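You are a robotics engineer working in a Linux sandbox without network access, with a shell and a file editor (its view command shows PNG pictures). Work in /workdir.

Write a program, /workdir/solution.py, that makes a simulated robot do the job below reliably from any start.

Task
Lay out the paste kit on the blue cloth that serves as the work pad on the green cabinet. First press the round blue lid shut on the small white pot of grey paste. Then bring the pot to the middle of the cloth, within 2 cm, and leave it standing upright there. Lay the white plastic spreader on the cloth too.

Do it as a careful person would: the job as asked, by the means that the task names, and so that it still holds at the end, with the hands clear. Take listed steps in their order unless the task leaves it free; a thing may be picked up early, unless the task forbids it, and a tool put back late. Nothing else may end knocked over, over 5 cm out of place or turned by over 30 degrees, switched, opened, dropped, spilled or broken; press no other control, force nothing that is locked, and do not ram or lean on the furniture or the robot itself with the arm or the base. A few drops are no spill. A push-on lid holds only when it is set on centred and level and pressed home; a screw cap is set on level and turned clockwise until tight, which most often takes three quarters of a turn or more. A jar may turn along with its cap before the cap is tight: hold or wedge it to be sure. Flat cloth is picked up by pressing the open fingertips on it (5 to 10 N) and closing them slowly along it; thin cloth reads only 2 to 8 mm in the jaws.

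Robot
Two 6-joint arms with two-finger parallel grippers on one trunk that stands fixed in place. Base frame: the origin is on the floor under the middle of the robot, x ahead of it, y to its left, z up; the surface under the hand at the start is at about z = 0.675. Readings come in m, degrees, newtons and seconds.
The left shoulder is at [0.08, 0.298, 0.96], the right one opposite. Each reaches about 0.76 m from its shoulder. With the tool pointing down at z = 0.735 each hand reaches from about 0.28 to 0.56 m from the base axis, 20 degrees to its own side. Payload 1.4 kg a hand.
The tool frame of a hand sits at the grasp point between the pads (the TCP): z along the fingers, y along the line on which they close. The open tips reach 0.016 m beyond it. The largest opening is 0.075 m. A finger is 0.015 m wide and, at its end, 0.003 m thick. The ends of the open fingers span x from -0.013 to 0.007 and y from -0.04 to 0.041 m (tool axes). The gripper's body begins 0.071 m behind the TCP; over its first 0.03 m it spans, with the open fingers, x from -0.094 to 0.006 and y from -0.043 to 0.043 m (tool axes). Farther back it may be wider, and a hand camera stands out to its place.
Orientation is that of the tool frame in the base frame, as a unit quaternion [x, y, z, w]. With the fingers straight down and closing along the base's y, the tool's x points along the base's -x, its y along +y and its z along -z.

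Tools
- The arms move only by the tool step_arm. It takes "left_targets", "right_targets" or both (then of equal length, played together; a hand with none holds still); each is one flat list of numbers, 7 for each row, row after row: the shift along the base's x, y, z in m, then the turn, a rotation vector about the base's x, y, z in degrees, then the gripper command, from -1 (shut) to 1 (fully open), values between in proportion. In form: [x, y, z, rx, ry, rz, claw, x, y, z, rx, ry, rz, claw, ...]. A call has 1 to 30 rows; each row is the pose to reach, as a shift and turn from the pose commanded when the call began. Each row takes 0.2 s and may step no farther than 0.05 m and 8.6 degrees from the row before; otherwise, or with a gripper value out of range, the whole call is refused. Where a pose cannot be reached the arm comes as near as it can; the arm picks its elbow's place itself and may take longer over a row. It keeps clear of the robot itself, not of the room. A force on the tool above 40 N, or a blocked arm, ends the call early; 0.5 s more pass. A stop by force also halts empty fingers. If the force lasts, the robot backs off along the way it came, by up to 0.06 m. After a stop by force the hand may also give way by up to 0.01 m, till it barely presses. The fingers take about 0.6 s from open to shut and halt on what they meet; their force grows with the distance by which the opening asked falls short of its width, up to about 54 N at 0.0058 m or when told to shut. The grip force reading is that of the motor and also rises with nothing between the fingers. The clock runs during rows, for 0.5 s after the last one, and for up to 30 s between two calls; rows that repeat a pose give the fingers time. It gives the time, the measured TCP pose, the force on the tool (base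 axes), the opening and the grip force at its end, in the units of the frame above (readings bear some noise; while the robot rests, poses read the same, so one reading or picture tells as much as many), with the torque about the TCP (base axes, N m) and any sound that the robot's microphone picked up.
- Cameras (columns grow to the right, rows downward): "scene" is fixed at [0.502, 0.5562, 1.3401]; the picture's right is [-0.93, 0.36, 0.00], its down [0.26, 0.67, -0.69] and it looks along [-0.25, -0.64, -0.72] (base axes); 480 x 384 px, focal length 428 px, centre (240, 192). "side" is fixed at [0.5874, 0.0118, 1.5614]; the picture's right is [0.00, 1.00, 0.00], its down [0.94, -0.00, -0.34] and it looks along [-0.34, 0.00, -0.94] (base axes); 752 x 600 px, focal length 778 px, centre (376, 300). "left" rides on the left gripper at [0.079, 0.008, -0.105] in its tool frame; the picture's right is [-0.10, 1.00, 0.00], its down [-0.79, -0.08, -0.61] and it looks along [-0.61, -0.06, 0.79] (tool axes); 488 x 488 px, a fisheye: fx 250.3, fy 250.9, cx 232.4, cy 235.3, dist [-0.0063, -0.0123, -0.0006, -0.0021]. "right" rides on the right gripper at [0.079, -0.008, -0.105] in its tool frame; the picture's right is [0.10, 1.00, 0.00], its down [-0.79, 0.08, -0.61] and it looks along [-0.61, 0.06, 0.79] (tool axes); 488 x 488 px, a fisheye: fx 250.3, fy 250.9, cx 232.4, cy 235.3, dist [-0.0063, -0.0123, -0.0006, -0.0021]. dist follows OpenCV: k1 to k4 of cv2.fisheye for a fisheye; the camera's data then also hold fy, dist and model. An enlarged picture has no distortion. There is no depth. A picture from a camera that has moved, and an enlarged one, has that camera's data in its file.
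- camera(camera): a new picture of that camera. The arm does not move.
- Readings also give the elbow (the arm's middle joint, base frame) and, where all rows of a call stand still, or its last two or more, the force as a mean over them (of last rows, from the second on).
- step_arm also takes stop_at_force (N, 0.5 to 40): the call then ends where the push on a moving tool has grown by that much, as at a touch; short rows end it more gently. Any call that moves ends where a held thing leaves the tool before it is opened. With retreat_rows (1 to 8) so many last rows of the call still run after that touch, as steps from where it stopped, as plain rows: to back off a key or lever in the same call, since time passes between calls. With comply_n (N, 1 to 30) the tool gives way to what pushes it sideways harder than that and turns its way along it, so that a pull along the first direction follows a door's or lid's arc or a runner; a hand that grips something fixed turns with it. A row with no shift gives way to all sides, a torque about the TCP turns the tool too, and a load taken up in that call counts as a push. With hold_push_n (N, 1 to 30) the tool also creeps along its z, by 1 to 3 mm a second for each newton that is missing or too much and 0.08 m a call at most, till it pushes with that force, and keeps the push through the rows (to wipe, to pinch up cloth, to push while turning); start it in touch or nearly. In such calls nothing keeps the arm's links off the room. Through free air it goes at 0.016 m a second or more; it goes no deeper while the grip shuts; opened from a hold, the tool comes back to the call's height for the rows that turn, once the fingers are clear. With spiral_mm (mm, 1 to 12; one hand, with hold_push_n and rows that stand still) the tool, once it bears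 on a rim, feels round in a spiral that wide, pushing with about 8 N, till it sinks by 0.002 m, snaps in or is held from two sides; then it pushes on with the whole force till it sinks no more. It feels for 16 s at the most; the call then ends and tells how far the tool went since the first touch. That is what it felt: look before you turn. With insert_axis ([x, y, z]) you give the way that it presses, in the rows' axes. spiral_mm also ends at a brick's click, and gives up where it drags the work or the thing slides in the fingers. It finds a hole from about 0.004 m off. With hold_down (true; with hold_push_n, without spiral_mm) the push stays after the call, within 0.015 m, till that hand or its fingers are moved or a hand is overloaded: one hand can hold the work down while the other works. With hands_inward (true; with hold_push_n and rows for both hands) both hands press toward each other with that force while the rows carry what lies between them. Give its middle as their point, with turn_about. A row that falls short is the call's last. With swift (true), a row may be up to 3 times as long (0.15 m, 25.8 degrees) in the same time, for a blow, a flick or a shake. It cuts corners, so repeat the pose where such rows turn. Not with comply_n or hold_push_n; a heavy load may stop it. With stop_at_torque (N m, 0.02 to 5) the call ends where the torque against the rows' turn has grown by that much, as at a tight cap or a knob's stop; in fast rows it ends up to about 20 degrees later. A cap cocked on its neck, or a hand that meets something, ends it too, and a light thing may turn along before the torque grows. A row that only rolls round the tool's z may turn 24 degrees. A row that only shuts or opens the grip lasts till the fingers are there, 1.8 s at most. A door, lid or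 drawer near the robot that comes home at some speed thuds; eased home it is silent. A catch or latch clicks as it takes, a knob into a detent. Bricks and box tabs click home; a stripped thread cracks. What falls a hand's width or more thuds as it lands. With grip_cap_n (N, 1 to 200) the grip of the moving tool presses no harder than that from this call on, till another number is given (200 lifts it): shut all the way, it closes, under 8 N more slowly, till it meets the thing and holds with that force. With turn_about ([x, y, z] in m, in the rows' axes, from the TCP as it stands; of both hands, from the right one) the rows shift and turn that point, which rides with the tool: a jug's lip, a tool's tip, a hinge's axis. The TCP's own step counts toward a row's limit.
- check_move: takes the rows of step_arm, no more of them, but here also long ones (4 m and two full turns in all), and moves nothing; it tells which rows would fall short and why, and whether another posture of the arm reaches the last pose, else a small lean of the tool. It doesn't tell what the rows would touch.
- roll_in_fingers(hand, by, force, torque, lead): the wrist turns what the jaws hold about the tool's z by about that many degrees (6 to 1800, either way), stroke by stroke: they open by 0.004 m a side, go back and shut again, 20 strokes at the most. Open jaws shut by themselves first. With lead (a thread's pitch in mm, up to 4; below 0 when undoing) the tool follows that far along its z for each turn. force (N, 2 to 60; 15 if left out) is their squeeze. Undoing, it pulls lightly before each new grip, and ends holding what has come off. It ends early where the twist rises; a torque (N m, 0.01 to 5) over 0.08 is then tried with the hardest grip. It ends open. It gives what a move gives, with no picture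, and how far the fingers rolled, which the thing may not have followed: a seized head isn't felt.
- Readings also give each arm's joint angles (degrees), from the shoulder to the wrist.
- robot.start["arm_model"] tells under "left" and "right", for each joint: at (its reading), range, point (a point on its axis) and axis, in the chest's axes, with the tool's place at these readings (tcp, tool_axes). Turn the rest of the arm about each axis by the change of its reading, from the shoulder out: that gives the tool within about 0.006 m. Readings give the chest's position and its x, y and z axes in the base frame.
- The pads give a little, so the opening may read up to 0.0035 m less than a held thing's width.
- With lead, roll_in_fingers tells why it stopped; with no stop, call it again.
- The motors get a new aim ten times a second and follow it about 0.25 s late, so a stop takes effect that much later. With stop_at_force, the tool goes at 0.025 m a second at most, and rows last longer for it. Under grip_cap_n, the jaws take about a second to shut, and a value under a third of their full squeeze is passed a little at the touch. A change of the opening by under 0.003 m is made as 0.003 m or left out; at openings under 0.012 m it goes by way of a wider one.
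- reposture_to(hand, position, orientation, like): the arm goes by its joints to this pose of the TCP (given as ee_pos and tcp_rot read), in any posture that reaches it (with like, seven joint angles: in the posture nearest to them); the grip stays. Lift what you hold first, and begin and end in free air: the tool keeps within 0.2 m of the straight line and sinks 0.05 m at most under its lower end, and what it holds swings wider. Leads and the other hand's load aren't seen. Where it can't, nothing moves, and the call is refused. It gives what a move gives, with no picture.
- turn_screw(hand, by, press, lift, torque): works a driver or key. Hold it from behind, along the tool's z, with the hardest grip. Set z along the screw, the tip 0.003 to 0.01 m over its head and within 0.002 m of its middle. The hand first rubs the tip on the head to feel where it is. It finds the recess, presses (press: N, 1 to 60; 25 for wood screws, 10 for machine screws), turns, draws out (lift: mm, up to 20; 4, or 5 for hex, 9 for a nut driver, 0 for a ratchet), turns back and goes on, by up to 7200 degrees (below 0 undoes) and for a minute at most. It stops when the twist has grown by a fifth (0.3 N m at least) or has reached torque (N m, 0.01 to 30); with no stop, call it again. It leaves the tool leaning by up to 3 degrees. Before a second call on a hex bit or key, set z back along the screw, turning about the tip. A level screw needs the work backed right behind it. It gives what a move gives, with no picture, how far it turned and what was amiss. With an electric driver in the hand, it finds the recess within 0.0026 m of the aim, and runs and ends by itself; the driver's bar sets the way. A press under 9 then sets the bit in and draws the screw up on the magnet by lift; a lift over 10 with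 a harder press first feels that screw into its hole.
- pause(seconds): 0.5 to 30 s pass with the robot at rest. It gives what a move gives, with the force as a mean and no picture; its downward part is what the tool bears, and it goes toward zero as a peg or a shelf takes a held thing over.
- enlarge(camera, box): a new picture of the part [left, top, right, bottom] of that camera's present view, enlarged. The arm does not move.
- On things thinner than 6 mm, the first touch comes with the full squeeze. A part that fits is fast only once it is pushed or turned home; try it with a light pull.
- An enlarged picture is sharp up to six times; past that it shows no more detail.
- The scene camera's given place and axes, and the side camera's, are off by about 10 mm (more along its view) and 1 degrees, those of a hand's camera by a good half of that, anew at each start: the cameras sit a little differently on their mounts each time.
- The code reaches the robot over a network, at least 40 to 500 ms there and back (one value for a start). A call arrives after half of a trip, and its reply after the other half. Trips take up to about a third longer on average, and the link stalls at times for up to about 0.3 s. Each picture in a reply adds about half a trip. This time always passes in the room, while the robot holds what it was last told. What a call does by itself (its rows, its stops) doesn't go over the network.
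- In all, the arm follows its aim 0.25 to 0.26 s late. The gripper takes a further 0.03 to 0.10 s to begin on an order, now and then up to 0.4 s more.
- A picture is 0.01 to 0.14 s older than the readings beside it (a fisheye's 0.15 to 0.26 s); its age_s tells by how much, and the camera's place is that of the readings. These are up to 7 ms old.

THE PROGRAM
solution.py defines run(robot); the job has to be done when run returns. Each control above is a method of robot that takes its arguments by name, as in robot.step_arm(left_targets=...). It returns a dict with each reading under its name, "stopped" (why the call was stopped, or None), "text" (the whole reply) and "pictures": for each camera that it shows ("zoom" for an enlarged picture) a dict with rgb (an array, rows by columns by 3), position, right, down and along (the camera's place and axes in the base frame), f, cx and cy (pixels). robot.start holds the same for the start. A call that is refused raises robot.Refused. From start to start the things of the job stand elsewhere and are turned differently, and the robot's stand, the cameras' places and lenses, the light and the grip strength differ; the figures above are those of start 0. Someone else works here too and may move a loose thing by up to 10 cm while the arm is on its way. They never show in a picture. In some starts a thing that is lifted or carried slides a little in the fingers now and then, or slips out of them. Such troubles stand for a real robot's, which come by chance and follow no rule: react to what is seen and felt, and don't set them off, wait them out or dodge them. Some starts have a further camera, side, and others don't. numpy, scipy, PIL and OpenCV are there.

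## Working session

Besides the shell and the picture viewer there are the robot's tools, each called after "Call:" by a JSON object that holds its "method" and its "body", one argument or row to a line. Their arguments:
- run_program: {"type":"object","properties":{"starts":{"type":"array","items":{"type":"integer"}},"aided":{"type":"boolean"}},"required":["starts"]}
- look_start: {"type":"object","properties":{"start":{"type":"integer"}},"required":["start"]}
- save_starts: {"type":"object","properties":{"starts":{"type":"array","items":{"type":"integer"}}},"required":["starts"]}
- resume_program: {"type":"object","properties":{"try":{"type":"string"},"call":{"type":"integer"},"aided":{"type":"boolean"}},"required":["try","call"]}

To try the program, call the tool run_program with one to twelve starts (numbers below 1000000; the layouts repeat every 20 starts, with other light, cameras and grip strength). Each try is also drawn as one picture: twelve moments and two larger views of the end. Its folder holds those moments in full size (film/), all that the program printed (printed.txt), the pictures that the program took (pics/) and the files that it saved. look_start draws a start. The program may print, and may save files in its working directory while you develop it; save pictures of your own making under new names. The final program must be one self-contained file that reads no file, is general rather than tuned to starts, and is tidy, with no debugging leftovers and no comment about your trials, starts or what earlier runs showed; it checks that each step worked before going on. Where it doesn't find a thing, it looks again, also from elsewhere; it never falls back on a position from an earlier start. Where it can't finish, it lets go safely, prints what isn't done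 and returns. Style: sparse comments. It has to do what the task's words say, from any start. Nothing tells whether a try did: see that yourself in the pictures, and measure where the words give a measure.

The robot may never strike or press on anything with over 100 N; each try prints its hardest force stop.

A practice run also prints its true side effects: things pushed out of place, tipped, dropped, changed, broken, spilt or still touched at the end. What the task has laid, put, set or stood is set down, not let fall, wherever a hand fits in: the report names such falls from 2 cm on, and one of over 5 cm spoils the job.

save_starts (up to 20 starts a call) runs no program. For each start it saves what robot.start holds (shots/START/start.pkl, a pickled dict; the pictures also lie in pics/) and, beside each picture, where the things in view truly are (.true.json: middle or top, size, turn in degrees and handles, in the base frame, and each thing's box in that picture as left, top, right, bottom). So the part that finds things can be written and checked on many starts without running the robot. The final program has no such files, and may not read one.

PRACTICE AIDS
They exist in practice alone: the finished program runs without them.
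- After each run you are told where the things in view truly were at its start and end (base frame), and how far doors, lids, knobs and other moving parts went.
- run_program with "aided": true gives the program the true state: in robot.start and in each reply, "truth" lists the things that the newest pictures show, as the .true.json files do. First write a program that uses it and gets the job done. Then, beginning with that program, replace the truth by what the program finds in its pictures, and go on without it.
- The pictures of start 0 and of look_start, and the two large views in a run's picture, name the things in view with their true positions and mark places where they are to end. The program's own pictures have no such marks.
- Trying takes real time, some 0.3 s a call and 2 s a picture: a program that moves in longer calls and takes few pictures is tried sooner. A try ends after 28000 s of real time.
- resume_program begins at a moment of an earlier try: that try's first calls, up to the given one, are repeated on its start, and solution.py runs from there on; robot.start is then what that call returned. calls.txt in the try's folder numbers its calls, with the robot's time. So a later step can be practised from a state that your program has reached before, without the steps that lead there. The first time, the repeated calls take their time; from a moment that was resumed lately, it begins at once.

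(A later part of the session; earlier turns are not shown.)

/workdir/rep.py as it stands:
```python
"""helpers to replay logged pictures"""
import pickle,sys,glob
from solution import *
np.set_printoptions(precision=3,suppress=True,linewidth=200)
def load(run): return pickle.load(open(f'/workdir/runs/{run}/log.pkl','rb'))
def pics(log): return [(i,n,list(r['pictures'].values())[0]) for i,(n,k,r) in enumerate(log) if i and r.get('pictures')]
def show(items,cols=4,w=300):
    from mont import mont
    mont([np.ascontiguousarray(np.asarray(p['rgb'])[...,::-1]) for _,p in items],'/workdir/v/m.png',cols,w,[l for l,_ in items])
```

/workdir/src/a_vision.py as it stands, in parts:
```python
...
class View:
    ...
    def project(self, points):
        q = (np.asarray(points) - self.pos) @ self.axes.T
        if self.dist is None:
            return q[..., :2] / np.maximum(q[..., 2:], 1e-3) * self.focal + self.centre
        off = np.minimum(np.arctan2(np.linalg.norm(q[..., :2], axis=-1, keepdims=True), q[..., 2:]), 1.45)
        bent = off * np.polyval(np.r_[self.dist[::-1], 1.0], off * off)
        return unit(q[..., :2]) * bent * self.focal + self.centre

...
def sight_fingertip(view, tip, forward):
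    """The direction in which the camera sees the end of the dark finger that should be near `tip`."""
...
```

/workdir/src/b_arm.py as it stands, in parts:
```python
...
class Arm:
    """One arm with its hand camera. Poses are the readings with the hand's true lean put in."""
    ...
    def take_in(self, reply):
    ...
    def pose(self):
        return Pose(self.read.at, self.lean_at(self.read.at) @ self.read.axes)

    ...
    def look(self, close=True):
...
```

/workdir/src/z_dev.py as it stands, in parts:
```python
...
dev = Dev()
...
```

Call:
{"method": "run_program", "body": {
  "starts": [4,6,13,2,3,5],
  "aided": true
}}

```text
start 4: the program ran to its end; ended at 308 s after 267 calls; force stops 0; side effects: none; picture: runs/010_start4/film.png
truly, at the start (base frame, m): thermal paste pot middle [0.611, 0.115, 0.685], turned 58.0 degrees; microfibre cloth middle [0.551, -0.161, 0.678], its own corners [[0.386, 0.008, 0.678], [0.383, -0.315, 0.679], [0.706, -0.323, 0.678], [0.708, 0.0, 0.68]], 100% lying open; plastic paste spreader middle [0.402, 0.115, 0.678], turned -101.0 degrees; paste pot lid middle [0.54, 0.07, 0.68], turned -90.0 degrees; copper heat sink middle [0.735, 0.141, 0.68], turned -90.0 degrees
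truly, at the end (base frame, m): thermal paste pot middle [0.516, -0.123, 0.69], turned 36.0 degrees; microfibre cloth middle [0.551, -0.161, 0.678], its own corners [[0.386, 0.008, 0.678], [0.383, -0.315, 0.679], [0.706, -0.323, 0.678], [0.708, 0.0, 0.68]], 100% lying open; plastic paste spreader middle [0.402, 0.115, 0.678], turned -101.0 degrees; paste pot lid middle [0.516, -0.123, 0.698], turned -107.0 degrees
truly, parts that move: charge button slides from 0 (shut) to 2 (open) mm: -0 at the start, -0 to -0 on the way, -0 at the end; third left small parts cabinet drawer slides from 0 (shut) to 125 (open) mm: 0 at the start, 0 to 0 on the way, 0 at the end; bottom left small parts cabinet drawer slides from 0 (shut) to 125 (open) mm: 0 at the start, 0 to 0 on the way, 0 at the end; second left small parts cabinet drawer slides from 0 (shut) to 125 (open) mm: 0 at the start, 0 to 0 on the way, 0 at the end; top left small parts cabinet drawer slides from 0 (shut) to 125 (open) mm: 0 at the start, 0 to 0 on the way, 0 at the end; bottom second small parts cabinet drawer slides from 0 (shut) to 125 (open) mm: 0 at the start, 0 to 0 on the way, 0 at the end; third second small parts cabinet drawer slides from 0 (shut) to 125 (open) mm: 0 at the start, 0 to 0 on the way, 0 at the end; second second small parts cabinet drawer slides from 0 (shut) to 125 (open) mm: 0 at the start, 0 to 0 on the way, 0 at the end
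Trouble: the hand did not get to the shut pot
Trouble: the hand did not get to the shut pot
Trouble: the hand did not get to the shut pot
Trouble: the hand did not get to the shut pot
Trouble: the hand did not get to the shut pot
Not done: stand the pot on the middle of the cloth; lay the spreader on the cloth; check the pot's place

start 6: the program ran to its end; ended at 202 s after 106 calls; force stops 0; side effects: none; picture: runs/010_start6/film.png
truly, at the start (base frame, m): thermal paste pot middle [0.62, 0.179, 0.685], turned -65.0 degrees; microfibre cloth middle [0.551, -0.111, 0.678], its own corners [[0.386, 0.058, 0.678], [0.383, -0.265, 0.679], [0.706, -0.273, 0.678], [0.708, 0.05, 0.68]], 100% lying open; plastic paste spreader middle [0.418, 0.17, 0.678], turned -101.0 degrees; paste pot lid middle [0.54, 0.12, 0.68], turned -90.0 degrees
truly, at the end (base frame, m): thermal paste pot middle [0.551, -0.11, 0.69], turned -95.0 degrees; microfibre cloth middle [0.55, -0.111, 0.678], its own corners [[0.386, 0.058, 0.678], [0.383, -0.265, 0.679], [0.706, -0.273, 0.678], [0.707, 0.05, 0.68]], 100% lying open; plastic paste spreader middle [0.531, 0.006, 0.683], turned -29.0 degrees; paste pot lid middle [0.551, -0.11, 0.698], turned -110.0 degrees
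truly, parts that move: charge button slides from 0 (shut) to 2 (open) mm: -0 at the start, -0 to -0 on the way, -0 at the end; bottom left small parts cabinet drawer slides from 0 (shut) to 125 (open) mm: 0 at the start, 0 to 0 on the way, 0 at the end; third left small parts cabinet drawer slides from 0 (shut) to 125 (open) mm: 0 at the start, 0 to 0 on the way, 0 at the end; second left small parts cabinet drawer slides from 0 (shut) to 125 (open) mm: 0 at the start, 0 to 0 on the way, 0 at the end; top left small parts cabinet drawer slides from 0 (shut) to 125 (open) mm: 0 at the start, 0 to 0 on the way, 0 at the end; bottom second small parts cabinet drawer slides from 0 (shut) to 125 (open) mm: 0 at the start, 0 to 0 on the way, 0 at the end; third second small parts cabinet drawer slides from 0 (shut) to 125 (open) mm: 0 at the start, 0 to 0 on the way, 0 at the end; second second small parts cabinet drawer slides from 0 (shut) to 125 (open) mm: 0 at the start, 0 to 0 on the way, 0 at the end
Done.

start 13: the program ran to its end; ended at 177 s after 107 calls; force stops 0; side effects: none; picture: runs/010_start13/film.png
truly, at the start (base frame, m): thermal paste pot middle [0.624, 0.207, 0.685], turned 126.0 degrees; microfibre cloth middle [0.551, -0.111, 0.678], its own corners [[0.386, 0.058, 0.678], [0.383, -0.265, 0.679], [0.706, -0.273, 0.678], [0.708, 0.05, 0.68]], 100% lying open; plastic paste spreader middle [0.469, 0.191, 0.678], turned -80.0 degrees; paste pot lid middle [0.54, 0.12, 0.68], turned -90.0 degrees; laptop processor middle [0.776, -0.142, 0.761], turned -90.0 degrees; top second small parts cabinet drawer middle [0.815, -0.142, 0.923], slid to 0.0 (shut 0.0, open 0.125)
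truly, at the end (base frame, m): thermal paste pot middle [0.554, -0.11, 0.69], turned 97.0 degrees; microfibre cloth middle [0.551, -0.111, 0.678], its own corners [[0.386, 0.058, 0.678], [0.383, -0.265, 0.679], [0.706, -0.273, 0.678], [0.708, 0.05, 0.68]], 100% lying open; plastic paste spreader middle [0.522, 0.004, 0.683], turned -32.0 degrees; paste pot lid middle [0.554, -0.11, 0.698], turned -112.0 degrees
truly, parts that move: top second small parts cabinet drawer slides from 0 (shut) to 125 (open) mm: 0 at the start, 0 to 0 on the way, 0 at the end; charge button slides from 0 (shut) to 2 (open) mm: -0 at the start, -0 to -0 on the way, -0 at the end; third left small parts cabinet drawer slides from 0 (shut) to 125 (open) mm: 0 at the start, 0 to 0 on the way, 0 at the end; bottom left small parts cabinet drawer slides from 0 (shut) to 125 (open) mm: 0 at the start, 0 to 0 on the way, 0 at the end; second left small parts cabinet drawer slides from 0 (shut) to 125 (open) mm: 0 at the start, 0 to 0 on the way, 0 at the end; bottom second small parts cabinet drawer slides from 0 (shut) to 125 (open) mm: 0 at the start, 0 to 0 on the way, 0 at the end; third second small parts cabinet drawer slides from 0 (shut) to 125 (open) mm: 0 at the start, 0 to 0 on the way, 0 at the end; second second small parts cabinet drawer slides from 0 (shut) to 125 (open) mm: 0 at the start, 0 to 0 on the way, 0 at the end
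Done.

start 2: the program ran to its end; ended at 128 s after 75 calls; force stops 0; side effects: none; picture: runs/010_start2/film.png
truly, at the start (base frame, m): thermal paste pot middle [0.478, 0.239, 0.685], turned -167.0 degrees; microfibre cloth middle [0.451, -0.061, 0.678], its own corners [[0.286, 0.108, 0.678], [0.283, -0.215, 0.679], [0.606, -0.223, 0.678], [0.608, 0.1, 0.68]], 100% lying open; plastic paste spreader middle [0.312, 0.257, 0.678], turned -127.0 degrees; paste pot lid middle [0.44, 0.17, 0.68], turned -90.0 degrees; laptop processor middle [0.676, -0.092, 0.761], turned -90.0 degrees; wireless card middle [0.681, 0.005, 0.761], turned -90.0 degrees; second second small parts cabinet drawer middle [0.715, -0.092, 0.85], slid to 0.0 (shut 0.0, open 0.125); top second small parts cabinet drawer middle [0.715, -0.092, 0.923], slid to 0.0 (shut 0.0, open 0.125); second left small parts cabinet drawer middle [0.715, 0.005, 0.85], slid to 0.0 (shut 0.0, open 0.125); top left small parts cabinet drawer middle [0.715, 0.005, 0.923], slid to 0.0 (shut 0.0, open 0.125); third second small parts cabinet drawer middle [0.715, -0.092, 0.777], slid to 0.0 (shut 0.0, open 0.125); coin cell middle [0.696, -0.175, 0.761], turned -90.0 degrees; third left small parts cabinet drawer middle [0.715, 0.005, 0.777], slid to 0.0 (shut 0.0, open 0.125); laptop processor middle [0.716, -0.092, 0.761], turned -90.0 degrees; second third small parts cabinet drawer middle [0.715, -0.189, 0.85], slid to 0.0 (shut 0.0, open 0.125); wireless card middle [0.717, 0.005, 0.761], turned -90.0 degrees
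truly, at the end (base frame, m): thermal paste pot middle [0.452, -0.065, 0.69], turned 156.0 degrees; microfibre cloth middle [0.451, -0.061, 0.678], its own corners [[0.288, 0.109, 0.678], [0.283, -0.215, 0.679], [0.606, -0.223, 0.678], [0.607, 0.1, 0.68]], 100% lying open; plastic paste spreader middle [0.494, 0.008, 0.683], turned 145.0 degrees; paste pot lid middle [0.452, -0.065, 0.698], turned -114.0 degrees; top right small parts cabinet drawer middle [0.715, -0.286, 0.923], slid to 0.0 (shut 0.0, open 0.125); second right small parts cabinet drawer middle [0.715, -0.286, 0.85], slid to 0.0 (shut 0.0, open 0.125); copper heat sink middle [0.635, 0.241, 0.68], turned -90.0 degrees; top third small parts cabinet drawer middle [0.715, -0.189, 0.923], slid to 0.0 (shut 0.0, open 0.125); second third small parts cabinet drawer middle [0.715, -0.189, 0.85], slid to 0.0 (shut 0.0, open 0.125); third right small parts cabinet drawer middle [0.715, -0.286, 0.777], slid to 0.0 (shut 0.0, open 0.125); third third small parts cabinet drawer middle [0.715, -0.189, 0.777], slid to 0.0 (shut 0.0, open 0.125)
truly, parts that move: second second small parts cabinet drawer slides from 0 (shut) to 125 (open) mm: 0 at the start, 0 to 0 on the way, 0 at the end; top second small parts cabinet drawer slides from 0 (shut) to 125 (open) mm: 0 at the start, 0 to 0 on the way, 0 at the end; second left small parts cabinet drawer slides from 0 (shut) to 125 (open) mm: 0 at the start, 0 to 0 on the way, 0 at the end; top left small parts cabinet drawer slides from 0 (shut) to 125 (open) mm: 0 at the start, 0 to 0 on the way, 0 at the end; third second small parts cabinet drawer slides from 0 (shut) to 125 (open) mm: 0 at the start, 0 to 0 on the way, 0 at the end; third left small parts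 cabinet drawer slides from 0 (shut) to 125 (open) mm: 0 at the start, 0 to 0 on the way, 0 at the end; second third small parts cabinet drawer slides from 0 (shut) to 125 (open) mm: 0 at the start, 0 to 0 on the way, 0 at the end; top right small parts cabinet drawer slides from 0 (shut) to 125 (open) mm: 0 at the start, 0 to 0 on the way, 0 at the end
Done.

start 3: the program ran to its end; ended at 159 s after 125 calls; force stops 1, the hardest at 40 N; side effects: none; picture: runs/010_start3/film.png
truly, at the start (base frame, m): thermal paste pot middle [0.534, 0.258, 0.685], turned -52.0 degrees; microfibre cloth middle [0.451, -0.061, 0.678], its own corners [[0.286, 0.108, 0.678], [0.283, -0.215, 0.679], [0.606, -0.223, 0.678], [0.608, 0.1, 0.68]], 100% lying open; plastic paste spreader middle [0.353, 0.166, 0.678], turned 101.0 degrees; paste pot lid middle [0.44, 0.17, 0.68], turned -90.0 degrees; top second small parts cabinet drawer middle [0.715, -0.091, 0.923], slid to 0.0 (shut 0.0, open 0.125); laptop processor middle [0.677, -0.091, 0.761], turned -90.0 degrees; second second small parts cabinet drawer middle [0.715, -0.091, 0.85], slid to 0.0 (shut 0.0, open 0.125); top left small parts cabinet drawer middle [0.715, 0.006, 0.923], slid to 0.0 (shut 0.0, open 0.125); top third small parts cabinet drawer middle [0.715, -0.188, 0.923], slid to 0.0 (shut 0.0, open 0.125); wireless card middle [0.681, 0.006, 0.761], turned -90.0 degrees; second left small parts cabinet drawer middle [0.715, 0.006, 0.85], slid to 0.0 (shut 0.0, open 0.125); second third small parts cabinet drawer middle [0.715, -0.188, 0.85], slid to 0.0 (shut 0.0, open 0.125); third second small parts cabinet drawer middle [0.715, -0.091, 0.777], slid to 0.0 (shut 0.0, open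 0.125); laptop processor middle [0.716, -0.091, 0.761], turned -90.0 degrees; third left small parts cabinet drawer middle [0.715, 0.006, 0.777], slid to 0.0 (shut 0.0, open 0.125); third third small parts cabinet drawer middle [0.715, -0.188, 0.777], slid to 0.0 (shut 0.0, open 0.125)
truly, at the end (base frame, m): thermal paste pot middle [0.452, -0.062, 0.69], turned -87.0 degrees; microfibre cloth middle [0.451, -0.061, 0.678], its own corners [[0.287, 0.109, 0.678], [0.283, -0.215, 0.679], [0.606, -0.223, 0.678], [0.608, 0.1, 0.68]], 100% lying open; plastic paste spreader middle [0.497, 0.008, 0.683], turned 148.0 degrees; paste pot lid middle [0.452, -0.062, 0.698], turned -114.0 degrees; top right small parts cabinet drawer middle [0.715, -0.285, 0.923], slid to 0.0 (shut 0.0, open 0.125); second right small parts cabinet drawer middle [0.715, -0.285, 0.85], slid to 0.0 (shut 0.0, open 0.125); copper heat sink middle [0.635, 0.241, 0.68], turned -90.0 degrees; top third small parts cabinet drawer middle [0.715, -0.188, 0.923], slid to 0.0 (shut 0.0, open 0.125); third right small parts cabinet drawer middle [0.715, -0.285, 0.777], slid to 0.0 (shut 0.0, open 0.125); second third small parts cabinet drawer middle [0.715, -0.188, 0.85], slid to 0.0 (shut 0.0, open 0.125); third third small parts cabinet drawer middle [0.715, -0.188, 0.777], slid to 0.0 (shut 0.0, open 0.125)
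truly, parts that move: top second small parts cabinet drawer slides from 0 (shut) to 125 (open) mm: 0 at the start, 0 to 0 on the way, 0 at the end; second second small parts cabinet drawer slides from 0 (shut) to 125 (open) mm: 0 at the start, 0 to 0 on the way, 0 at the end; top left small parts cabinet drawer slides from 0 (shut) to 125 (open) mm: 0 at the start, 0 to 0 on the way, 0 at the end; top third small parts cabinet drawer slides from 0 (shut) to 125 (open) mm: 0 at the start, 0 to 0 on the way, 0 at the end; second left small parts cabinet drawer slides from 0 (shut) to 125 (open) mm: 0 at the start, 0 to 0 on the way, 0 at the end; second third small parts cabinet drawer slides from 0 (shut) to 125 (open) mm: 0 at the start, 0 to 0 on the way, 0 at the end; third second small parts cabinet drawer slides from 0 (shut) to 125 (open) mm: 0 at the start, 0 to 0 on the way, 0 at the end; third left small parts cabinet drawer slides from 0 (shut) to 125 (open) mm: 0 at the start, 0 to 0 on the way, 0 at the end
Trouble: stopped in row 1 (left hand): the force on the tool passed its limit at 40 N (the readings are from after the stop); the commanded pose is now the measured one
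Done.

start 5: the program ran to its end; ended at 122 s after 72 calls; force stops 0; side effects: none; picture: runs/010_start5/film.png
truly, at the start (base frame, m): thermal paste pot middle [0.521, 0.257, 0.685], turned -67.0 degrees; microfibre cloth middle [0.451, -0.061, 0.678], its own corners [[0.286, 0.108, 0.678], [0.283, -0.215, 0.679], [0.606, -0.223, 0.678], [0.608, 0.1, 0.68]], 100% lying open; plastic paste spreader middle [0.352, 0.262, 0.678], turned -123.0 degrees; paste pot lid middle [0.44, 0.17, 0.68], turned -90.0 degrees; top left small parts cabinet drawer middle [0.715, 0.006, 0.923], slid to 0.0 (shut 0.0, open 0.125); top second small parts cabinet drawer middle [0.715, -0.091, 0.923], slid to 0.0 (shut 0.0, open 0.125); second left small parts cabinet drawer middle [0.715, 0.006, 0.85], slid to 0.0 (shut 0.0, open 0.125); second second small parts cabinet drawer middle [0.715, -0.091, 0.85], slid to 0.0 (shut 0.0, open 0.125)
truly, at the end (base frame, m): thermal paste pot middle [0.455, -0.06, 0.69], turned -106.0 degrees; microfibre cloth middle [0.451, -0.061, 0.678], its own corners [[0.286, 0.108, 0.678], [0.283, -0.215, 0.679], [0.606, -0.223, 0.678], [0.607, 0.1, 0.68]], 100% lying open; plastic paste spreader middle [0.495, 0.01, 0.683], turned 147.0 degrees; paste pot lid middle [0.455, -0.06, 0.698], turned -113.0 degrees; top right small parts cabinet drawer middle [0.715, -0.285, 0.923], slid to 0.0 (shut 0.0, open 0.125); second right small parts cabinet drawer middle [0.715, -0.285, 0.85], slid to 0.0 (shut 0.0, open 0.125); copper heat sink middle [0.635, 0.241, 0.68], turned -90.0 degrees; top third small parts cabinet drawer middle [0.715, -0.188, 0.923], slid to 0.0 (shut 0.0, open 0.125); second third small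 parts cabinet drawer middle [0.715, -0.188, 0.85], slid to 0.0 (shut 0.0, open 0.125); third right small parts cabinet drawer middle [0.715, -0.285, 0.777], slid to 0.0 (shut 0.0, open 0.125); third third small parts cabinet drawer middle [0.715, -0.188, 0.777], slid to 0.0 (shut 0.0, open 0.125)
truly, parts that move: top left small parts cabinet drawer slides from 0 (shut) to 125 (open) mm: 0 at the start, 0 to 0 on the way, 0 at the end; top second small parts cabinet drawer slides from 0 (shut) to 125 (open) mm: 0 at the start, 0 to 0 on the way, 0 at the end; second left small parts cabinet drawer slides from 0 (shut) to 125 (open) mm: 0 at the start, 0 to 0 on the way, 0 at the end; second second small parts cabinet drawer slides from 0 (shut) to 125 (open) mm: 0 at the start, 0 to 0 on the way, 0 at the end; top right small parts cabinet drawer slides from 0 (shut) to 125 (open) mm: 0 at the start, 0 to 0 on the way, 0 at the end; second right small parts cabinet drawer slides from 0 (shut) to 125 (open) mm: 0 at the start, 0 to 0 on the way, 0 at the end; top third small parts cabinet drawer slides from 0 (shut) to 125 (open) mm: 0 at the start, 0 to 0 on the way, 0 at the end; second third small parts cabinet drawer slides from 0 (shut) to 125 (open) mm: 0 at the start, 0 to 0 on the way, 0 at the end
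Done.
```

```bash
cd /workdir && grep -n -m1 "survey 1 shut" runs/010_start4/notes.txt; grep -A14 -m1 "survey 1 shut" runs/010_start4/notes.txt | cut -c1-150; echo; grep -B22 -A3 -m1 TROUBLE runs/010_start3/notes.txt | cut -c1-170
```

```text
38:[45 64.5] survey 1 shut pot [ 36.1 -38.7   0. ] 1 true [ 35. -38.  -2.]
[45 64.5] survey 1 shut pot [ 36.1 -38.7   0. ] 1 true [ 35. -38.  -2.]
[46 64.5] anchor shut pot [-2.9  5.2  0. ] cloth off [ 1.6 -0.5  1. ]
[48 68.6]   tips [13.2 -7.4 -2.3] 1.58
[48 68.6]   measure shut pot [ 7.3 14.5  3.3] [-2.7 -2.9] 0.829 from [ 7.1  5.  -8.3]
[48 68.6] pick shut pot 15 None [  2.1  11.6 -43.3] true [  1.1   1.9 -60.6]
[49 71.3]   settle 1 [-1.2 -0.  -0.2] [-0.012  0.273 -0.031]
[50 71.3]   tips [10.2 -8.3  7.3] 7.87
[50 71.3]   measure: not found shut pot
[52 73.4] search shut pot [ 0.523 -0.111  0.682] [ 0.516 -0.123  0.68 ]
[54 74.7]   tips [13.5 -7.3 -2.7] 1.63
[54 74.7]   measure shut pot [ 4.2 10.1  3.7] [-0.139 -0.048] 0.814 from [ 0.4  0.7 -1.4]
[54 74.7] pick shut pot 15 None [ -3.3  -1.3 -51.3] true [ -4.7 -10.3 -70. ]
[55 77.5]   settle 1 [0.219 0.112 0.613] [ 0.106 -0.166 -0.173]
[56 77.5]   tips [12.5 -7.8  1.9] 5.03
[56 77.5]   measure: not found shut pot

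[32 33.8]   settle 5 [-0.4  0.4  2.6] [0.175 0.153 0.063]
[33 33.8]   tips [-0.2 -8.6 -4.6] 0.328
[33 33.8]   measure lid [ 3.7 -0.5 -5.9] [0.082 0.072] 0.913 from [-0.759  0.243 -0.224]
[33 33.8] pick lid 15 0 [-0.2  0.1 -2.8] true [-1.1 -0.5  1.2]
[38 39.0]   settle 5 [-0.2 -0.1  2.2] [0.007 0.111 0.067]
[39 39.0]   tips not seen
[39 39.0]   measure lid [ 3.8 -0.4 -6.2] [0.039 0.07 ] 0.913 from [-1.2  0.4  0.3]
[39 39.0] pick lid 15 0 [-0.2  0.1 -2.9] true [-1.1 -0.5  1.3]
[44 44.2]   settle 5 [-0.2 -0.1  2.4] [-0.035  0.091  0.039]
[45 44.2]   tips [ 0.4 -8.3 -5.7] 0.491
[45 44.2]   measure lid [ 3.9 -0.1 -6.2] [-0.07  -0.069] 0.913 from [-1.2  0.6 -0. ]
[45 44.2] pick lid 15 0 [-0.4  0.2 -2.6] true [-1.4 -0.6  1.6]
[50 49.5]   settle 5 [-0.4 -0.3  1.9] [-0.104  0.161  0.008]
[51 49.5]   tips [-0.1 -8.6 -4.8] 0.267
[51 49.5]   measure lid [ 3.7 -0.2 -6.2] [ 0.02  -0.066] 0.924 from [-1.2  0.6 -0. ]
[51 49.5] pick lid 15 0 [-0.5  0.3 -2.3] true [-1.4 -0.5  1.9]
[53 51.7]   settle 2 [-0.2 -0.2  1.5] [0.389 0.048 0.105]
[54 51.7]   tips [ 0.3 -8.4 -4.7] 1.51
[54 51.7]   measure lid [ 3.6  0.  -5.8] [0.024 0.055] 0.891 from [-1.   0.6 -0.4]
[54 51.7] pick lid 15 0 [-0.6  0.4 -1.6] true [-1.3 -0.6  2.2]
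[54 51.7] anchor lid [ 2.8 -6.2 -0. ] cloth off [ 2.6 -1.   1. ]
[55 52.9]    !! [] stopped in row 1 (left hand): the force on the tool passed its limit at 40 N (the readings are from after the stop); the commanded pose is now the meas
[55 52.9] TROUBLE stopped in row 1 (left hand): the force on the tool passed its limit at 40 N (the readings are from after the stop); the commanded pose is now the measu
[60 60.9] survey 1 lid [   9.9 -230.8    4. ] 1 true [  11. -231.    3.]
[61 60.9] survey 2 lid [  11.2 -238.1    4. ] 0.207 true [  11. -231.    3.]
[63 64.8]   tips [-0.3 -8.1 -5.8] 0.602
```

```bash
cd /workdir && cat >> rep.py <<'E'
def arm_at(log,i,side,mount=None):
    class R: pass
    r=R();r.start=log[0][2];a=Arm(r,side)
    for n,k,rep in log[:i]:
        if side+'_ee_pos' in rep: a.take_in(rep)
    r.enlarge=r.camera=lambda **k: log[i][2]
    if mount is not None: a.mount=np.array(mount)
    return a
def tipmarks(a,view):
    im=view.rgb.copy();gap=a.pose.axes[:,1]*(a.width+0.003)
    for s in (1,-1):
        t=a.tip+s*gap/2;ray=sight_fingertip(view,t,a.pose.axes[:,2])
        cv2.circle(im,tuple(int(x) for x in view.project(t)),2,(255,255,0),-1)
        if ray is not None: cv2.circle(im,tuple(int(x) for x in view.project(view.pos+ray*.1)),2,(255,0,0),-1)
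    return {'rgb':im.clip(0,255).astype(np.uint8)}
dev.note=lambda *a:None
E
python3 - <<'E'
from rep import *
it=[]
for run,i,side in (('010_start3',7,'left'),('010_start3',33,'left'),('010_start4',48,'right'),('010_start4',50,'right')):
    log=load(run)
    while not log[i][2].get('pictures'): i+=1
    a=arm_at(log,i,side);a.sight_fingertips=lambda v:None;v=a.look();it.append((f'{run} {i}',tipmarks(a,v)))
show(it,2,488)
E
grep -m6 "tips\|measure" runs/010_start3/notes.txt
```

```text
[7 10.0]   tips [-0.3 -8.1 -5.9] 0.59
[7 10.0]   measure lid [ 1.  -0.6 -2.6] [ 1.6 -0.8] 0.978 from [-2.4  1.   2.6]
[9 12.8]   tips [-0.8 -9.1 -2.2] 2.39
[9 12.8]   measure lid [ 3.5 -2.2 -3.9] [-0.236  0.403] 0.913 from [-2.9  0.9  1.6]
[15 18.1]   tips [-0.4 -8.7 -4. ] 0.814
[15 18.1]   measure lid [ 3.6 -0.6 -4.5] [0.143 0.198] 0.935 from [-1.3  0.5  0.5]
```

View /workdir/v/m.png

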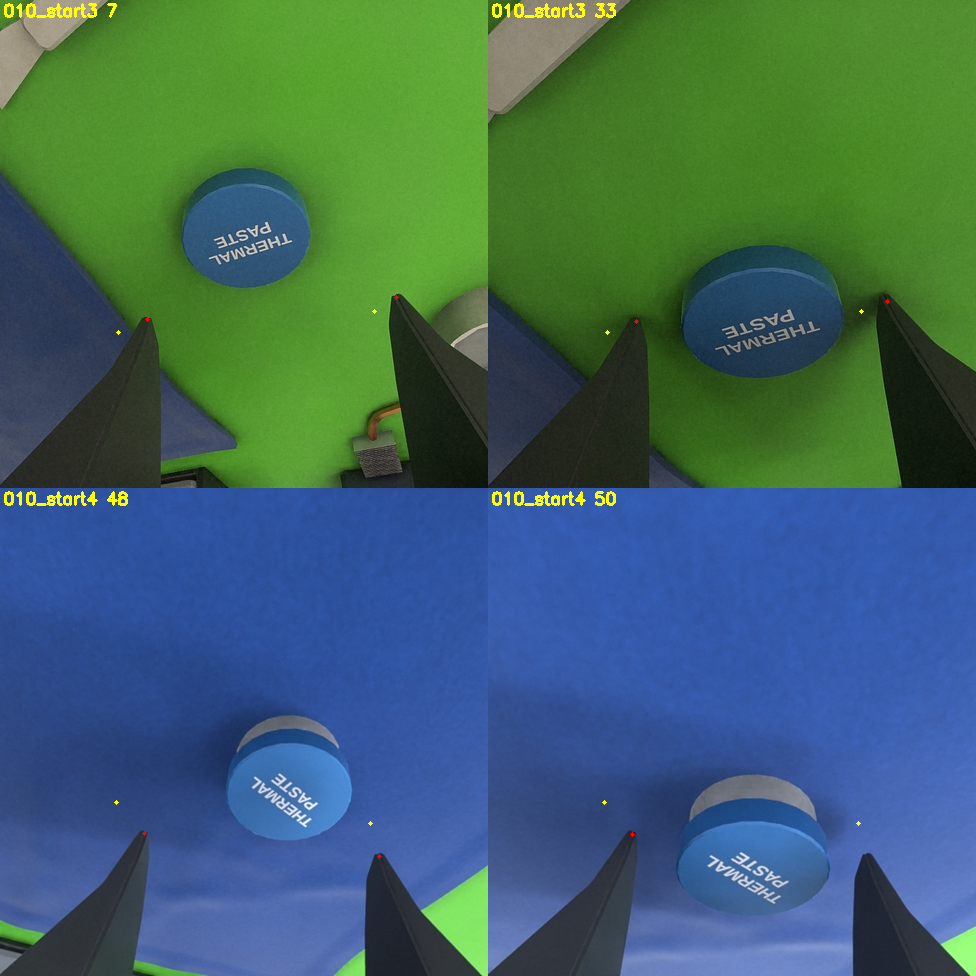

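```bash
cd /workdir && ls && wc -l src/* && cat src/a_vision.py
```

```text
build.py
ex2.py
ex3.py
ex4.py
exlib.py
kin.py
kinlib.py
lag.py
mont.py
pics
rep.py
runs
shots
solution.py
src
start0
stats.py
summ.py
t1.py
t2.py
t3.py
t4.py
t5.py
v
vis0.py
  343 src/a_vision.py
  290 src/b_arm.py
  422 src/c_job.py
   39 src/z_dev.py
 1094 total
"""Press the lid on the paste pot, stand the pot on the middle of the cloth, lay the spreader by it."""
import contextlib
import itertools
from collections import namedtuple

import cv2
import numpy as np
from scipy import ndimage
from scipy.spatial.transform import Rotation

UP = np.array([0.0, 0.0, 1.0])
TABLE = 0.675
CLOTH_SIDE, CLOTH_THICK = 0.32, 0.004
SPREADER_LENGTH = 0.105

Cylinder = namedtuple("Cylinder", "colour radius bottom top")
LID = Cylinder("blue", 0.0245, 0.0, 0.010)
POT = Cylinder("white", 0.022, 0.0, 0.020)
LID_HOME = Cylinder("blue", LID.radius, 0.013, 0.023)
POT_BELOW_LID = Cylinder("white", POT.radius, 0.0, 0.010)
SHAPES = {"lid": [LID], "pot": [POT], "shut pot": [POT_BELOW_LID, LID_HOME]}
FOOT, BACK_RIM, FRONT_RIM, FLANK = range(4)

Round = namedtuple("Round", "base axis")
Stick = namedtuple("Stick", "middle along on_cloth")
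Cloth = namedtuple("Cloth", "middle axes weight")


class Trouble(Exception):
    """A step did not work out."""


def unit(v):
    return v / np.maximum(np.linalg.norm(v, axis=-1, keepdims=True), 1e-12)


def flat(v):
    return np.asarray(v, float) * [1, 1, 0]


def span(v):
    return float(np.linalg.norm(flat(v)))


def heading(v):
    return float(np.degrees(np.arctan2(v[1], v[0])))


def level_vector(degrees):
    return np.array([np.cos(np.radians(degrees)), np.sin(np.radians(degrees)), 0.0])


def turn(axis, degrees):
    return Rotation.from_rotvec(np.asarray(axis) * np.radians(degrees)).as_matrix()


def rotvec(matrix):
    return Rotation.from_matrix(matrix).as_rotvec()


def angle(a, b):
    return float(np.degrees(np.arccos(np.clip(unit(a) @ unit(b), -1, 1))))


def upright(axis):
    """The smallest rotation that makes this axis vertical."""
    return turn(unit(np.cross(axis, UP)), angle(axis, UP))


def grid(centre, reach, step):
    xs, ys = (np.arange(c - r, c + r, step) for c, r in zip(centre, np.broadcast_to(reach, 2)))
    return np.stack(np.meshgrid(xs, ys, [centre[2]], indexing="ij"), -1)[:, :, 0]


def worktop(z, step):
    return grid([0.5, 0.0, z], (0.36, 0.56), step)


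# ---------------------------------------------------------------- pictures

class View:
    """A picture with its camera model; `table` is the worktop's height in the camera's frame."""

    def __init__(self, picture, light=150.0):
        self.rgb = np.asarray(picture["rgb"], np.float32)
        self.pos = np.array(picture["position"], float)
        axes = np.array([picture[k] for k in ("right", "down", "along")], float)
        self.axes = Rotation.from_matrix(axes).as_matrix()
        self.focal = np.array([picture["f"], picture.get("fy", picture["f"])])
        self.centre = np.array([picture["cx"], picture["cy"]])
        self.dist = np.array(picture["dist"]) if picture.get("model") == "fisheye" else None
        self.table = TABLE
        green = self.rgb[is_green(self.rgb), 1]
        self.light = float(np.median(green)) if green.size > 5000 else light

    def project(self, points):
        q = (np.asarray(points) - self.pos) @ self.axes.T
        if self.dist is None:
            return q[..., :2] / np.maximum(q[..., 2:], 1e-3) * self.focal + self.centre
        off = np.minimum(np.arctan2(np.linalg.norm(q[..., :2], axis=-1, keepdims=True), q[..., 2:]), 1.45)
        bent = off * np.polyval(np.r_[self.dist[::-1], 1.0], off * off)
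        return unit(q[..., :2]) * bent * self.focal + self.centre

    def at_pixels(self, pixels):
        rows, columns = pixels[..., 1] - 0.5, pixels[..., 0] - 0.5
        return np.stack([ndimage.map_coordinates(self.rgb[..., k], [rows, columns], order=1)
                         for k in range(3)], -1)

    def at(self, points):
        return self.at_pixels(self.project(points))

    def is_white(self, rgb, least=0.45):
        r, g, b = np.moveaxis(rgb, -1, 0)
        return (g > least * self.light) & (r > 0.72 * g) & (r < 1.25 * g) & (b > 0.62 * g) & (b < 1.25 * g)


def is_green(rgb):
    r, g, b = np.moveaxis(rgb, -1, 0)
    return (g > 35) & (r < 0.78 * g) & (b < 0.6 * g)


def is_blue(rgb):
    r, g, b = np.moveaxis(rgb, -1, 0)
    return (b > 45) & (b > 1.15 * g) & (b > 1.55 * r)


def cyan(rgb):
    """What tells the lid's blue from the cloth's."""
    return rgb[..., 1] - 0.7 * rgb[..., 0]


def is_ground(rgb):
    return is_green(rgb) | is_blue(rgb)


def find_round(view, name, near=None, reach=0.03):
    """The foot of the lid, the pot or the shut pot, to a few millimetres."""
    shape = SHAPES[name][-1]
    spots = worktop(view.table, 0.003) if near is None else grid(near, reach, 0.0015)
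    spots = spots.reshape(-1, 3)

    def ring(size, height, degrees):
        front = unit(flat(view.pos - spots))[:, None]
        a = np.radians(degrees)[:, None]
        way = front * np.cos(a) + np.cross(UP, front) * np.sin(a)
        return view.at(spots[:, None] + way * size * shape.radius + UP * height)

    if shape.colour == "blue":
        spots = spots[is_blue(ring(0.85, shape.top, np.array([0, 120, 240]))).sum(1) >= 2]
    else:
        spots = spots[view.is_white(ring(1.0, 0.4 * shape.top, np.array([0])))[:, 0]]
    if not len(spots):
        return None
    top = ring(0.85, shape.top, np.arange(0, 360, 20))
    front, back = np.arange(-90, 91, 20), np.arange(90, 271, 20)
    around = np.hstack([ring(1.2, 0, front), ring(1.2, shape.top, back)])
    if shape.colour == "blue":
        inner, outer = (is_blue(c) * cyan(c) / view.light for c in (top, around))
        shade = inner.mean(1)
        contrast = shade - np.sort(outer, 1)[:, -8:].mean(1)
        score = contrast * (shade > 0.25) * (is_ground(around).mean(1) > 0.5)
        least = 0.08
    else:
        wall = ring(1.0, 0.2 * shape.top, front[1:-1])
        hidden = is_blue(top) & (near is not None)
        inner = (view.is_white(top) + 0.8 * hidden).mean(1) * view.is_white(wall, 0.35).mean(1)
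        score, least = inner * is_ground(around).mean(1), 0.55
    best = score.argmax()
    if score[best] < least:
        return None
    peak = (score > 0.93 * score[best]) & (np.linalg.norm(spots - spots[best], axis=1) < 0.012)
    return spots[peak].mean(0)


def surround(along):
    """Points just beside and beyond a spreader that lies this way, from its middle."""
    half = SPREADER_LENGTH / 2
    beside = [np.linspace(-0.9, 0.9, 7)[:, None] * half * along + s * 0.015 * np.cross(UP, along) for s in (1, -1)]
    return np.vstack(beside + [s * (half + 0.014) * along for s in (1, -1)])


def find_spreader(view, near=None, reach=0.04):
    """The spreader's middle and the direction from its handle to its blade."""
    z = view.table + 0.004
    spots = worktop(z, 0.003) if near is None else grid([near[0], near[1], z], reach, 0.002)
    colours = view.at(spots)
    in_the_open = ndimage.uniform_filter(is_ground(colours).astype(float), 15) > 0.3
    spots = spots[view.is_white(colours, 0.65) & in_the_open]
    if not len(spots):
        return None
    half = SPREADER_LENGTH / 2
    steps = np.linspace(-0.9, 0.9, 13)[:, None] * half
    best = (0.6, None, None)
    for degrees in range(0, 180, 5):
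        along = level_vector(degrees)
        body = view.is_white(view.at(spots[:, None] + steps * along), 0.65).mean(1)
        score = body * is_ground(view.at(spots[:, None] + surround(along))).mean(1)
        if score.max() > best[0]:
            best = (score.max(), spots[score.argmax()], along)
    _, middle, along = best
    if middle is None:
        return None
    for _ in range(2):
        local = grid([0, 0, 0], (half + 0.012, 0.012), 0.0007)
        points = middle + local[..., :1] * along + local[..., 1:2] * np.cross(UP, along)
        points = points[view.is_white(view.at(points), 0.65)]
        centroid = points.mean(0)
        along = np.linalg.svd(points - centroid, full_matrices=False)[2][0]
        middle = centroid + along * np.percentile((points - centroid) @ along, [1, 99]).mean()
    lengthwise = (points - middle) @ along
    blade_ahead = (lengthwise > 0.6 * half).sum() > (lengthwise < -0.6 * half).sum()
    on_cloth = is_blue(view.at(middle + surround(along))).mean() > 0.95
    return Stick(middle - UP * 0.004, along if blade_ahead else -along, on_cloth)


def find_cloth(view):
    """The square that fits the cloth's edges, where they border on the green top."""
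    points = worktop(view.table + CLOTH_THICK / 2, 0.002)
    colours = view.at(points)
    labels, count = ndimage.label(ndimage.binary_opening(is_blue(colours), iterations=2))
    if not count:
        return None
    sizes = np.bincount(labels.ravel())[1:] * 0.002 ** 2
    if sizes.max() < 0.2 * CLOTH_SIDE ** 2:
        return None
    cloth = ndimage.binary_fill_holes(labels == sizes.argmax() + 1)
    edge = cloth & ~ndimage.binary_erosion(cloth) & ndimage.binary_dilation(is_green(colours), iterations=3)
    if edge.sum() < 60:
        return None
    outward = -unit(np.stack(np.gradient(ndimage.gaussian_filter(cloth.astype(float), 3)), -1)[edge])
    yaw = np.degrees(np.angle(((outward @ [1, 1j]) ** 4).sum())) / 4
    axes = np.array([level_vector(yaw), level_vector(yaw + 90)])
    middle, weight = UP * (view.table + CLOTH_THICK), 1.0
    for axis in axes:
        sides = {s: points[edge][outward @ axis[:2] * s > 0.9] @ axis for s in (1, -1)}
        sides = {s: p for s, p in sides.items() if len(p) >= 25}
        if not sides:
            return None
        guesses = [np.mean(np.percentile(p, [20, 50, 80])) - s * CLOTH_SIDE / 2 for s, p in sides.items()]
        if np.ptp(guesses) > 0.2 * CLOTH_SIDE:
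            return None
        middle = middle + axis * np.mean(guesses)
        weight *= 1.0 if len(sides) == 2 else 0.3
    return Cloth(middle, axes, weight * min(1.0, edge.sum() / 500))


def outline(camera, thing, shape):
    """Points on a cylinder's visible edges, their tangents and what kind of edge each lies on."""
    base, axis = thing
    front = unit(np.cross(np.cross(axis, camera - base), axis))
    side = np.cross(axis, front)
    limb = np.arccos(min(shape.radius / max((camera - base) @ front, 1e-6), 0.99))
    near = np.linspace(-limb, limb, 38)[1:-1]
    far = np.linspace(limb, 2 * np.pi - limb, 46)[1:-1]
    flank = np.tile(np.linspace(shape.bottom, shape.top, 8)[1:-1], 2)
    kinds = np.repeat([FOOT, BACK_RIM, FRONT_RIM, FLANK], [len(near), len(far), len(near), len(flank)])
    a = np.r_[near, far, near, np.repeat([limb, -limb], len(flank) // 2)][:, None]
    z = np.r_[np.full(len(near), shape.bottom), np.full(len(far) + len(near), shape.top), flank][:, None]
    out = front * np.cos(a) + side * np.sin(a)
    tangents = np.where(kinds[:, None] == FLANK, axis, np.cross(axis, out))
    return base + axis * z + out * shape.radius, tangents, kinds


def find_edges(view, thing, shape, kinds, reach):
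    """Where the picture shows the edges near the outline: pixels, outward normals, and which count."""
    points, tangents, kind = outline(view.pos, thing, shape)
    pixels = view.project(points)
    along = unit(view.project(points + 1e-4 * tangents) - pixels)
    normals = along[:, ::-1] * [1, -1]
    heights = np.where(kind == FRONT_RIM, shape.top, (shape.top + shape.bottom) / 2)[:, None]
    inward = view.project(thing.base + thing.axis * heights) - pixels
    normals *= -np.sign((inward * normals).sum(1))[:, None]
    steps = np.arange(-reach - 4, reach + 4.1, 0.5)
    lines = pixels[:, None] + normals[:, None] * steps[:, None]
    rgb = np.mean([view.at_pixels(lines + k * along[:, None]) for k in (-1, 0, 1)], 0)
    r, g, b = np.moveaxis(rgb, -1, 0)
    on_blue = is_blue(rgb[:, -1])[:, None]
    if shape.colour == "blue":
        signal = np.where(on_blue, cyan(rgb), b - 0.35 * g - 0.5 * r)
    else:
        signal = np.where(on_blue, r, b - 0.35 * g)
    signal = np.where(kind[:, None] == FRONT_RIM, b, signal)
    drop = -ndimage.gaussian_filter1d(signal, 2.0, axis=1, order=1)
    each, peak = np.arange(len(kind)), drop[:, 8:-8].argmax(1) + 8
    before, top, after = (drop[each, peak + k] for k in (-1, 0, 1))
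    offsets = steps[peak] + 0.25 * (before - after) / np.minimum(before - 2 * top + after, -1e-6)
    inside = rgb[each, peak - 6]
    own = inside[:, 2] > 1.5 * inside[:, 0] if shape.colour == "blue" else ~is_ground(inside)
    wanted = np.isin(kind, kinds)
    found = wanted & own & (top > 1.2) & (top >= before) & (top >= after)
    return pixels + normals * offsets[:, None], normals, found, wanted


def fit_round(view, thing, parts, lean=0.1, reaches=(18, 10, 5, 3, 3)):
    """Refine a round thing's pose from its edges; also gives the share of them that agree.

    `parts` pairs each cylinder with the kinds of edge to use, `lean` says how far (rad) the axis may be off.
    """
    first_axis, share = thing.axis, 0.0
    prior = np.diag([30.0, 30.0, 30.0, 1 / lean, 1 / lean]) ** 2
    for reach in reaches:
        edges = [find_edges(view, thing, shape, [k for k in kinds if k != FRONT_RIM or reach <= 5], reach)
                 for shape, kinds in parts]
        pixels, normals, found, wanted = (np.concatenate(column) for column in zip(*edges))
        if found.sum() < 15:
            return thing, 0.0

        def moved(step):
            return Round(thing.base + step[:3], unit(thing.axis + np.r_[step[3:], 0]))

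        def misses(step):
            points = np.vstack([outline(view.pos, moved(step), shape)[0] for shape, _ in parts])
            return ((view.project(points) - pixels) * normals).sum(1)[found]

        for _ in range(4):
            miss = misses(np.zeros(5))
            slopes = np.stack([(misses(step) - miss) / 1e-5 for step in np.eye(5) * 1e-5], 1)
            spread = max(0.4, 1.5 * np.median(np.abs(miss)))
            weighted = slopes.T / (spread ** 2 + (miss / 1.5) ** 2)
            pull = prior @ np.r_[0, 0, 0, (thing.axis - first_axis)[:2]]
            thing = moved(-np.linalg.solve(weighted @ slopes + prior, weighted @ miss + pull))
        share = (np.abs(miss) < 1.0).sum() / wanted.sum()
    return thing, share


def sight_fingertip(view, tip, forward):
    """The direction in which the camera sees the end of the dark finger that should be near `tip`."""
    ray = unit(tip - view.pos)
    ahead = unit(forward - ray * (forward @ ray))
    steps = np.arange(-0.022, 0.022, 0.0002)
    points = tip + steps[:, None, None] * ahead + steps[None, :, None] * np.cross(ray, ahead)
    r, g, b = np.moveaxis(cv2.GaussianBlur(view.at(points), (0, 0), 1.0), -1, 0)
    dark = (np.maximum(g, b) < 0.56 * view.light) & (b < 1.3 * r + 6) & (g < 1.45 * b + 6)
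    labels, _ = ndimage.label(ndimage.binary_opening(dark, iterations=2))
    entering = labels[0][labels[0] > 0]
    if not len(entering):
        return None
    finger = labels == np.bincount(entering).argmax()
    end = np.nonzero(finger.any(1))[0].max()
    if not (30 < end < len(steps) - 8 and 5 < finger[end - 10].sum() < 35 and finger[end - 30].sum() < 50):
        return None
    column = np.nonzero(finger[end - 7:end - 2])[1].mean()
    return unit(points[end, int(round(column))] - view.pos)
```

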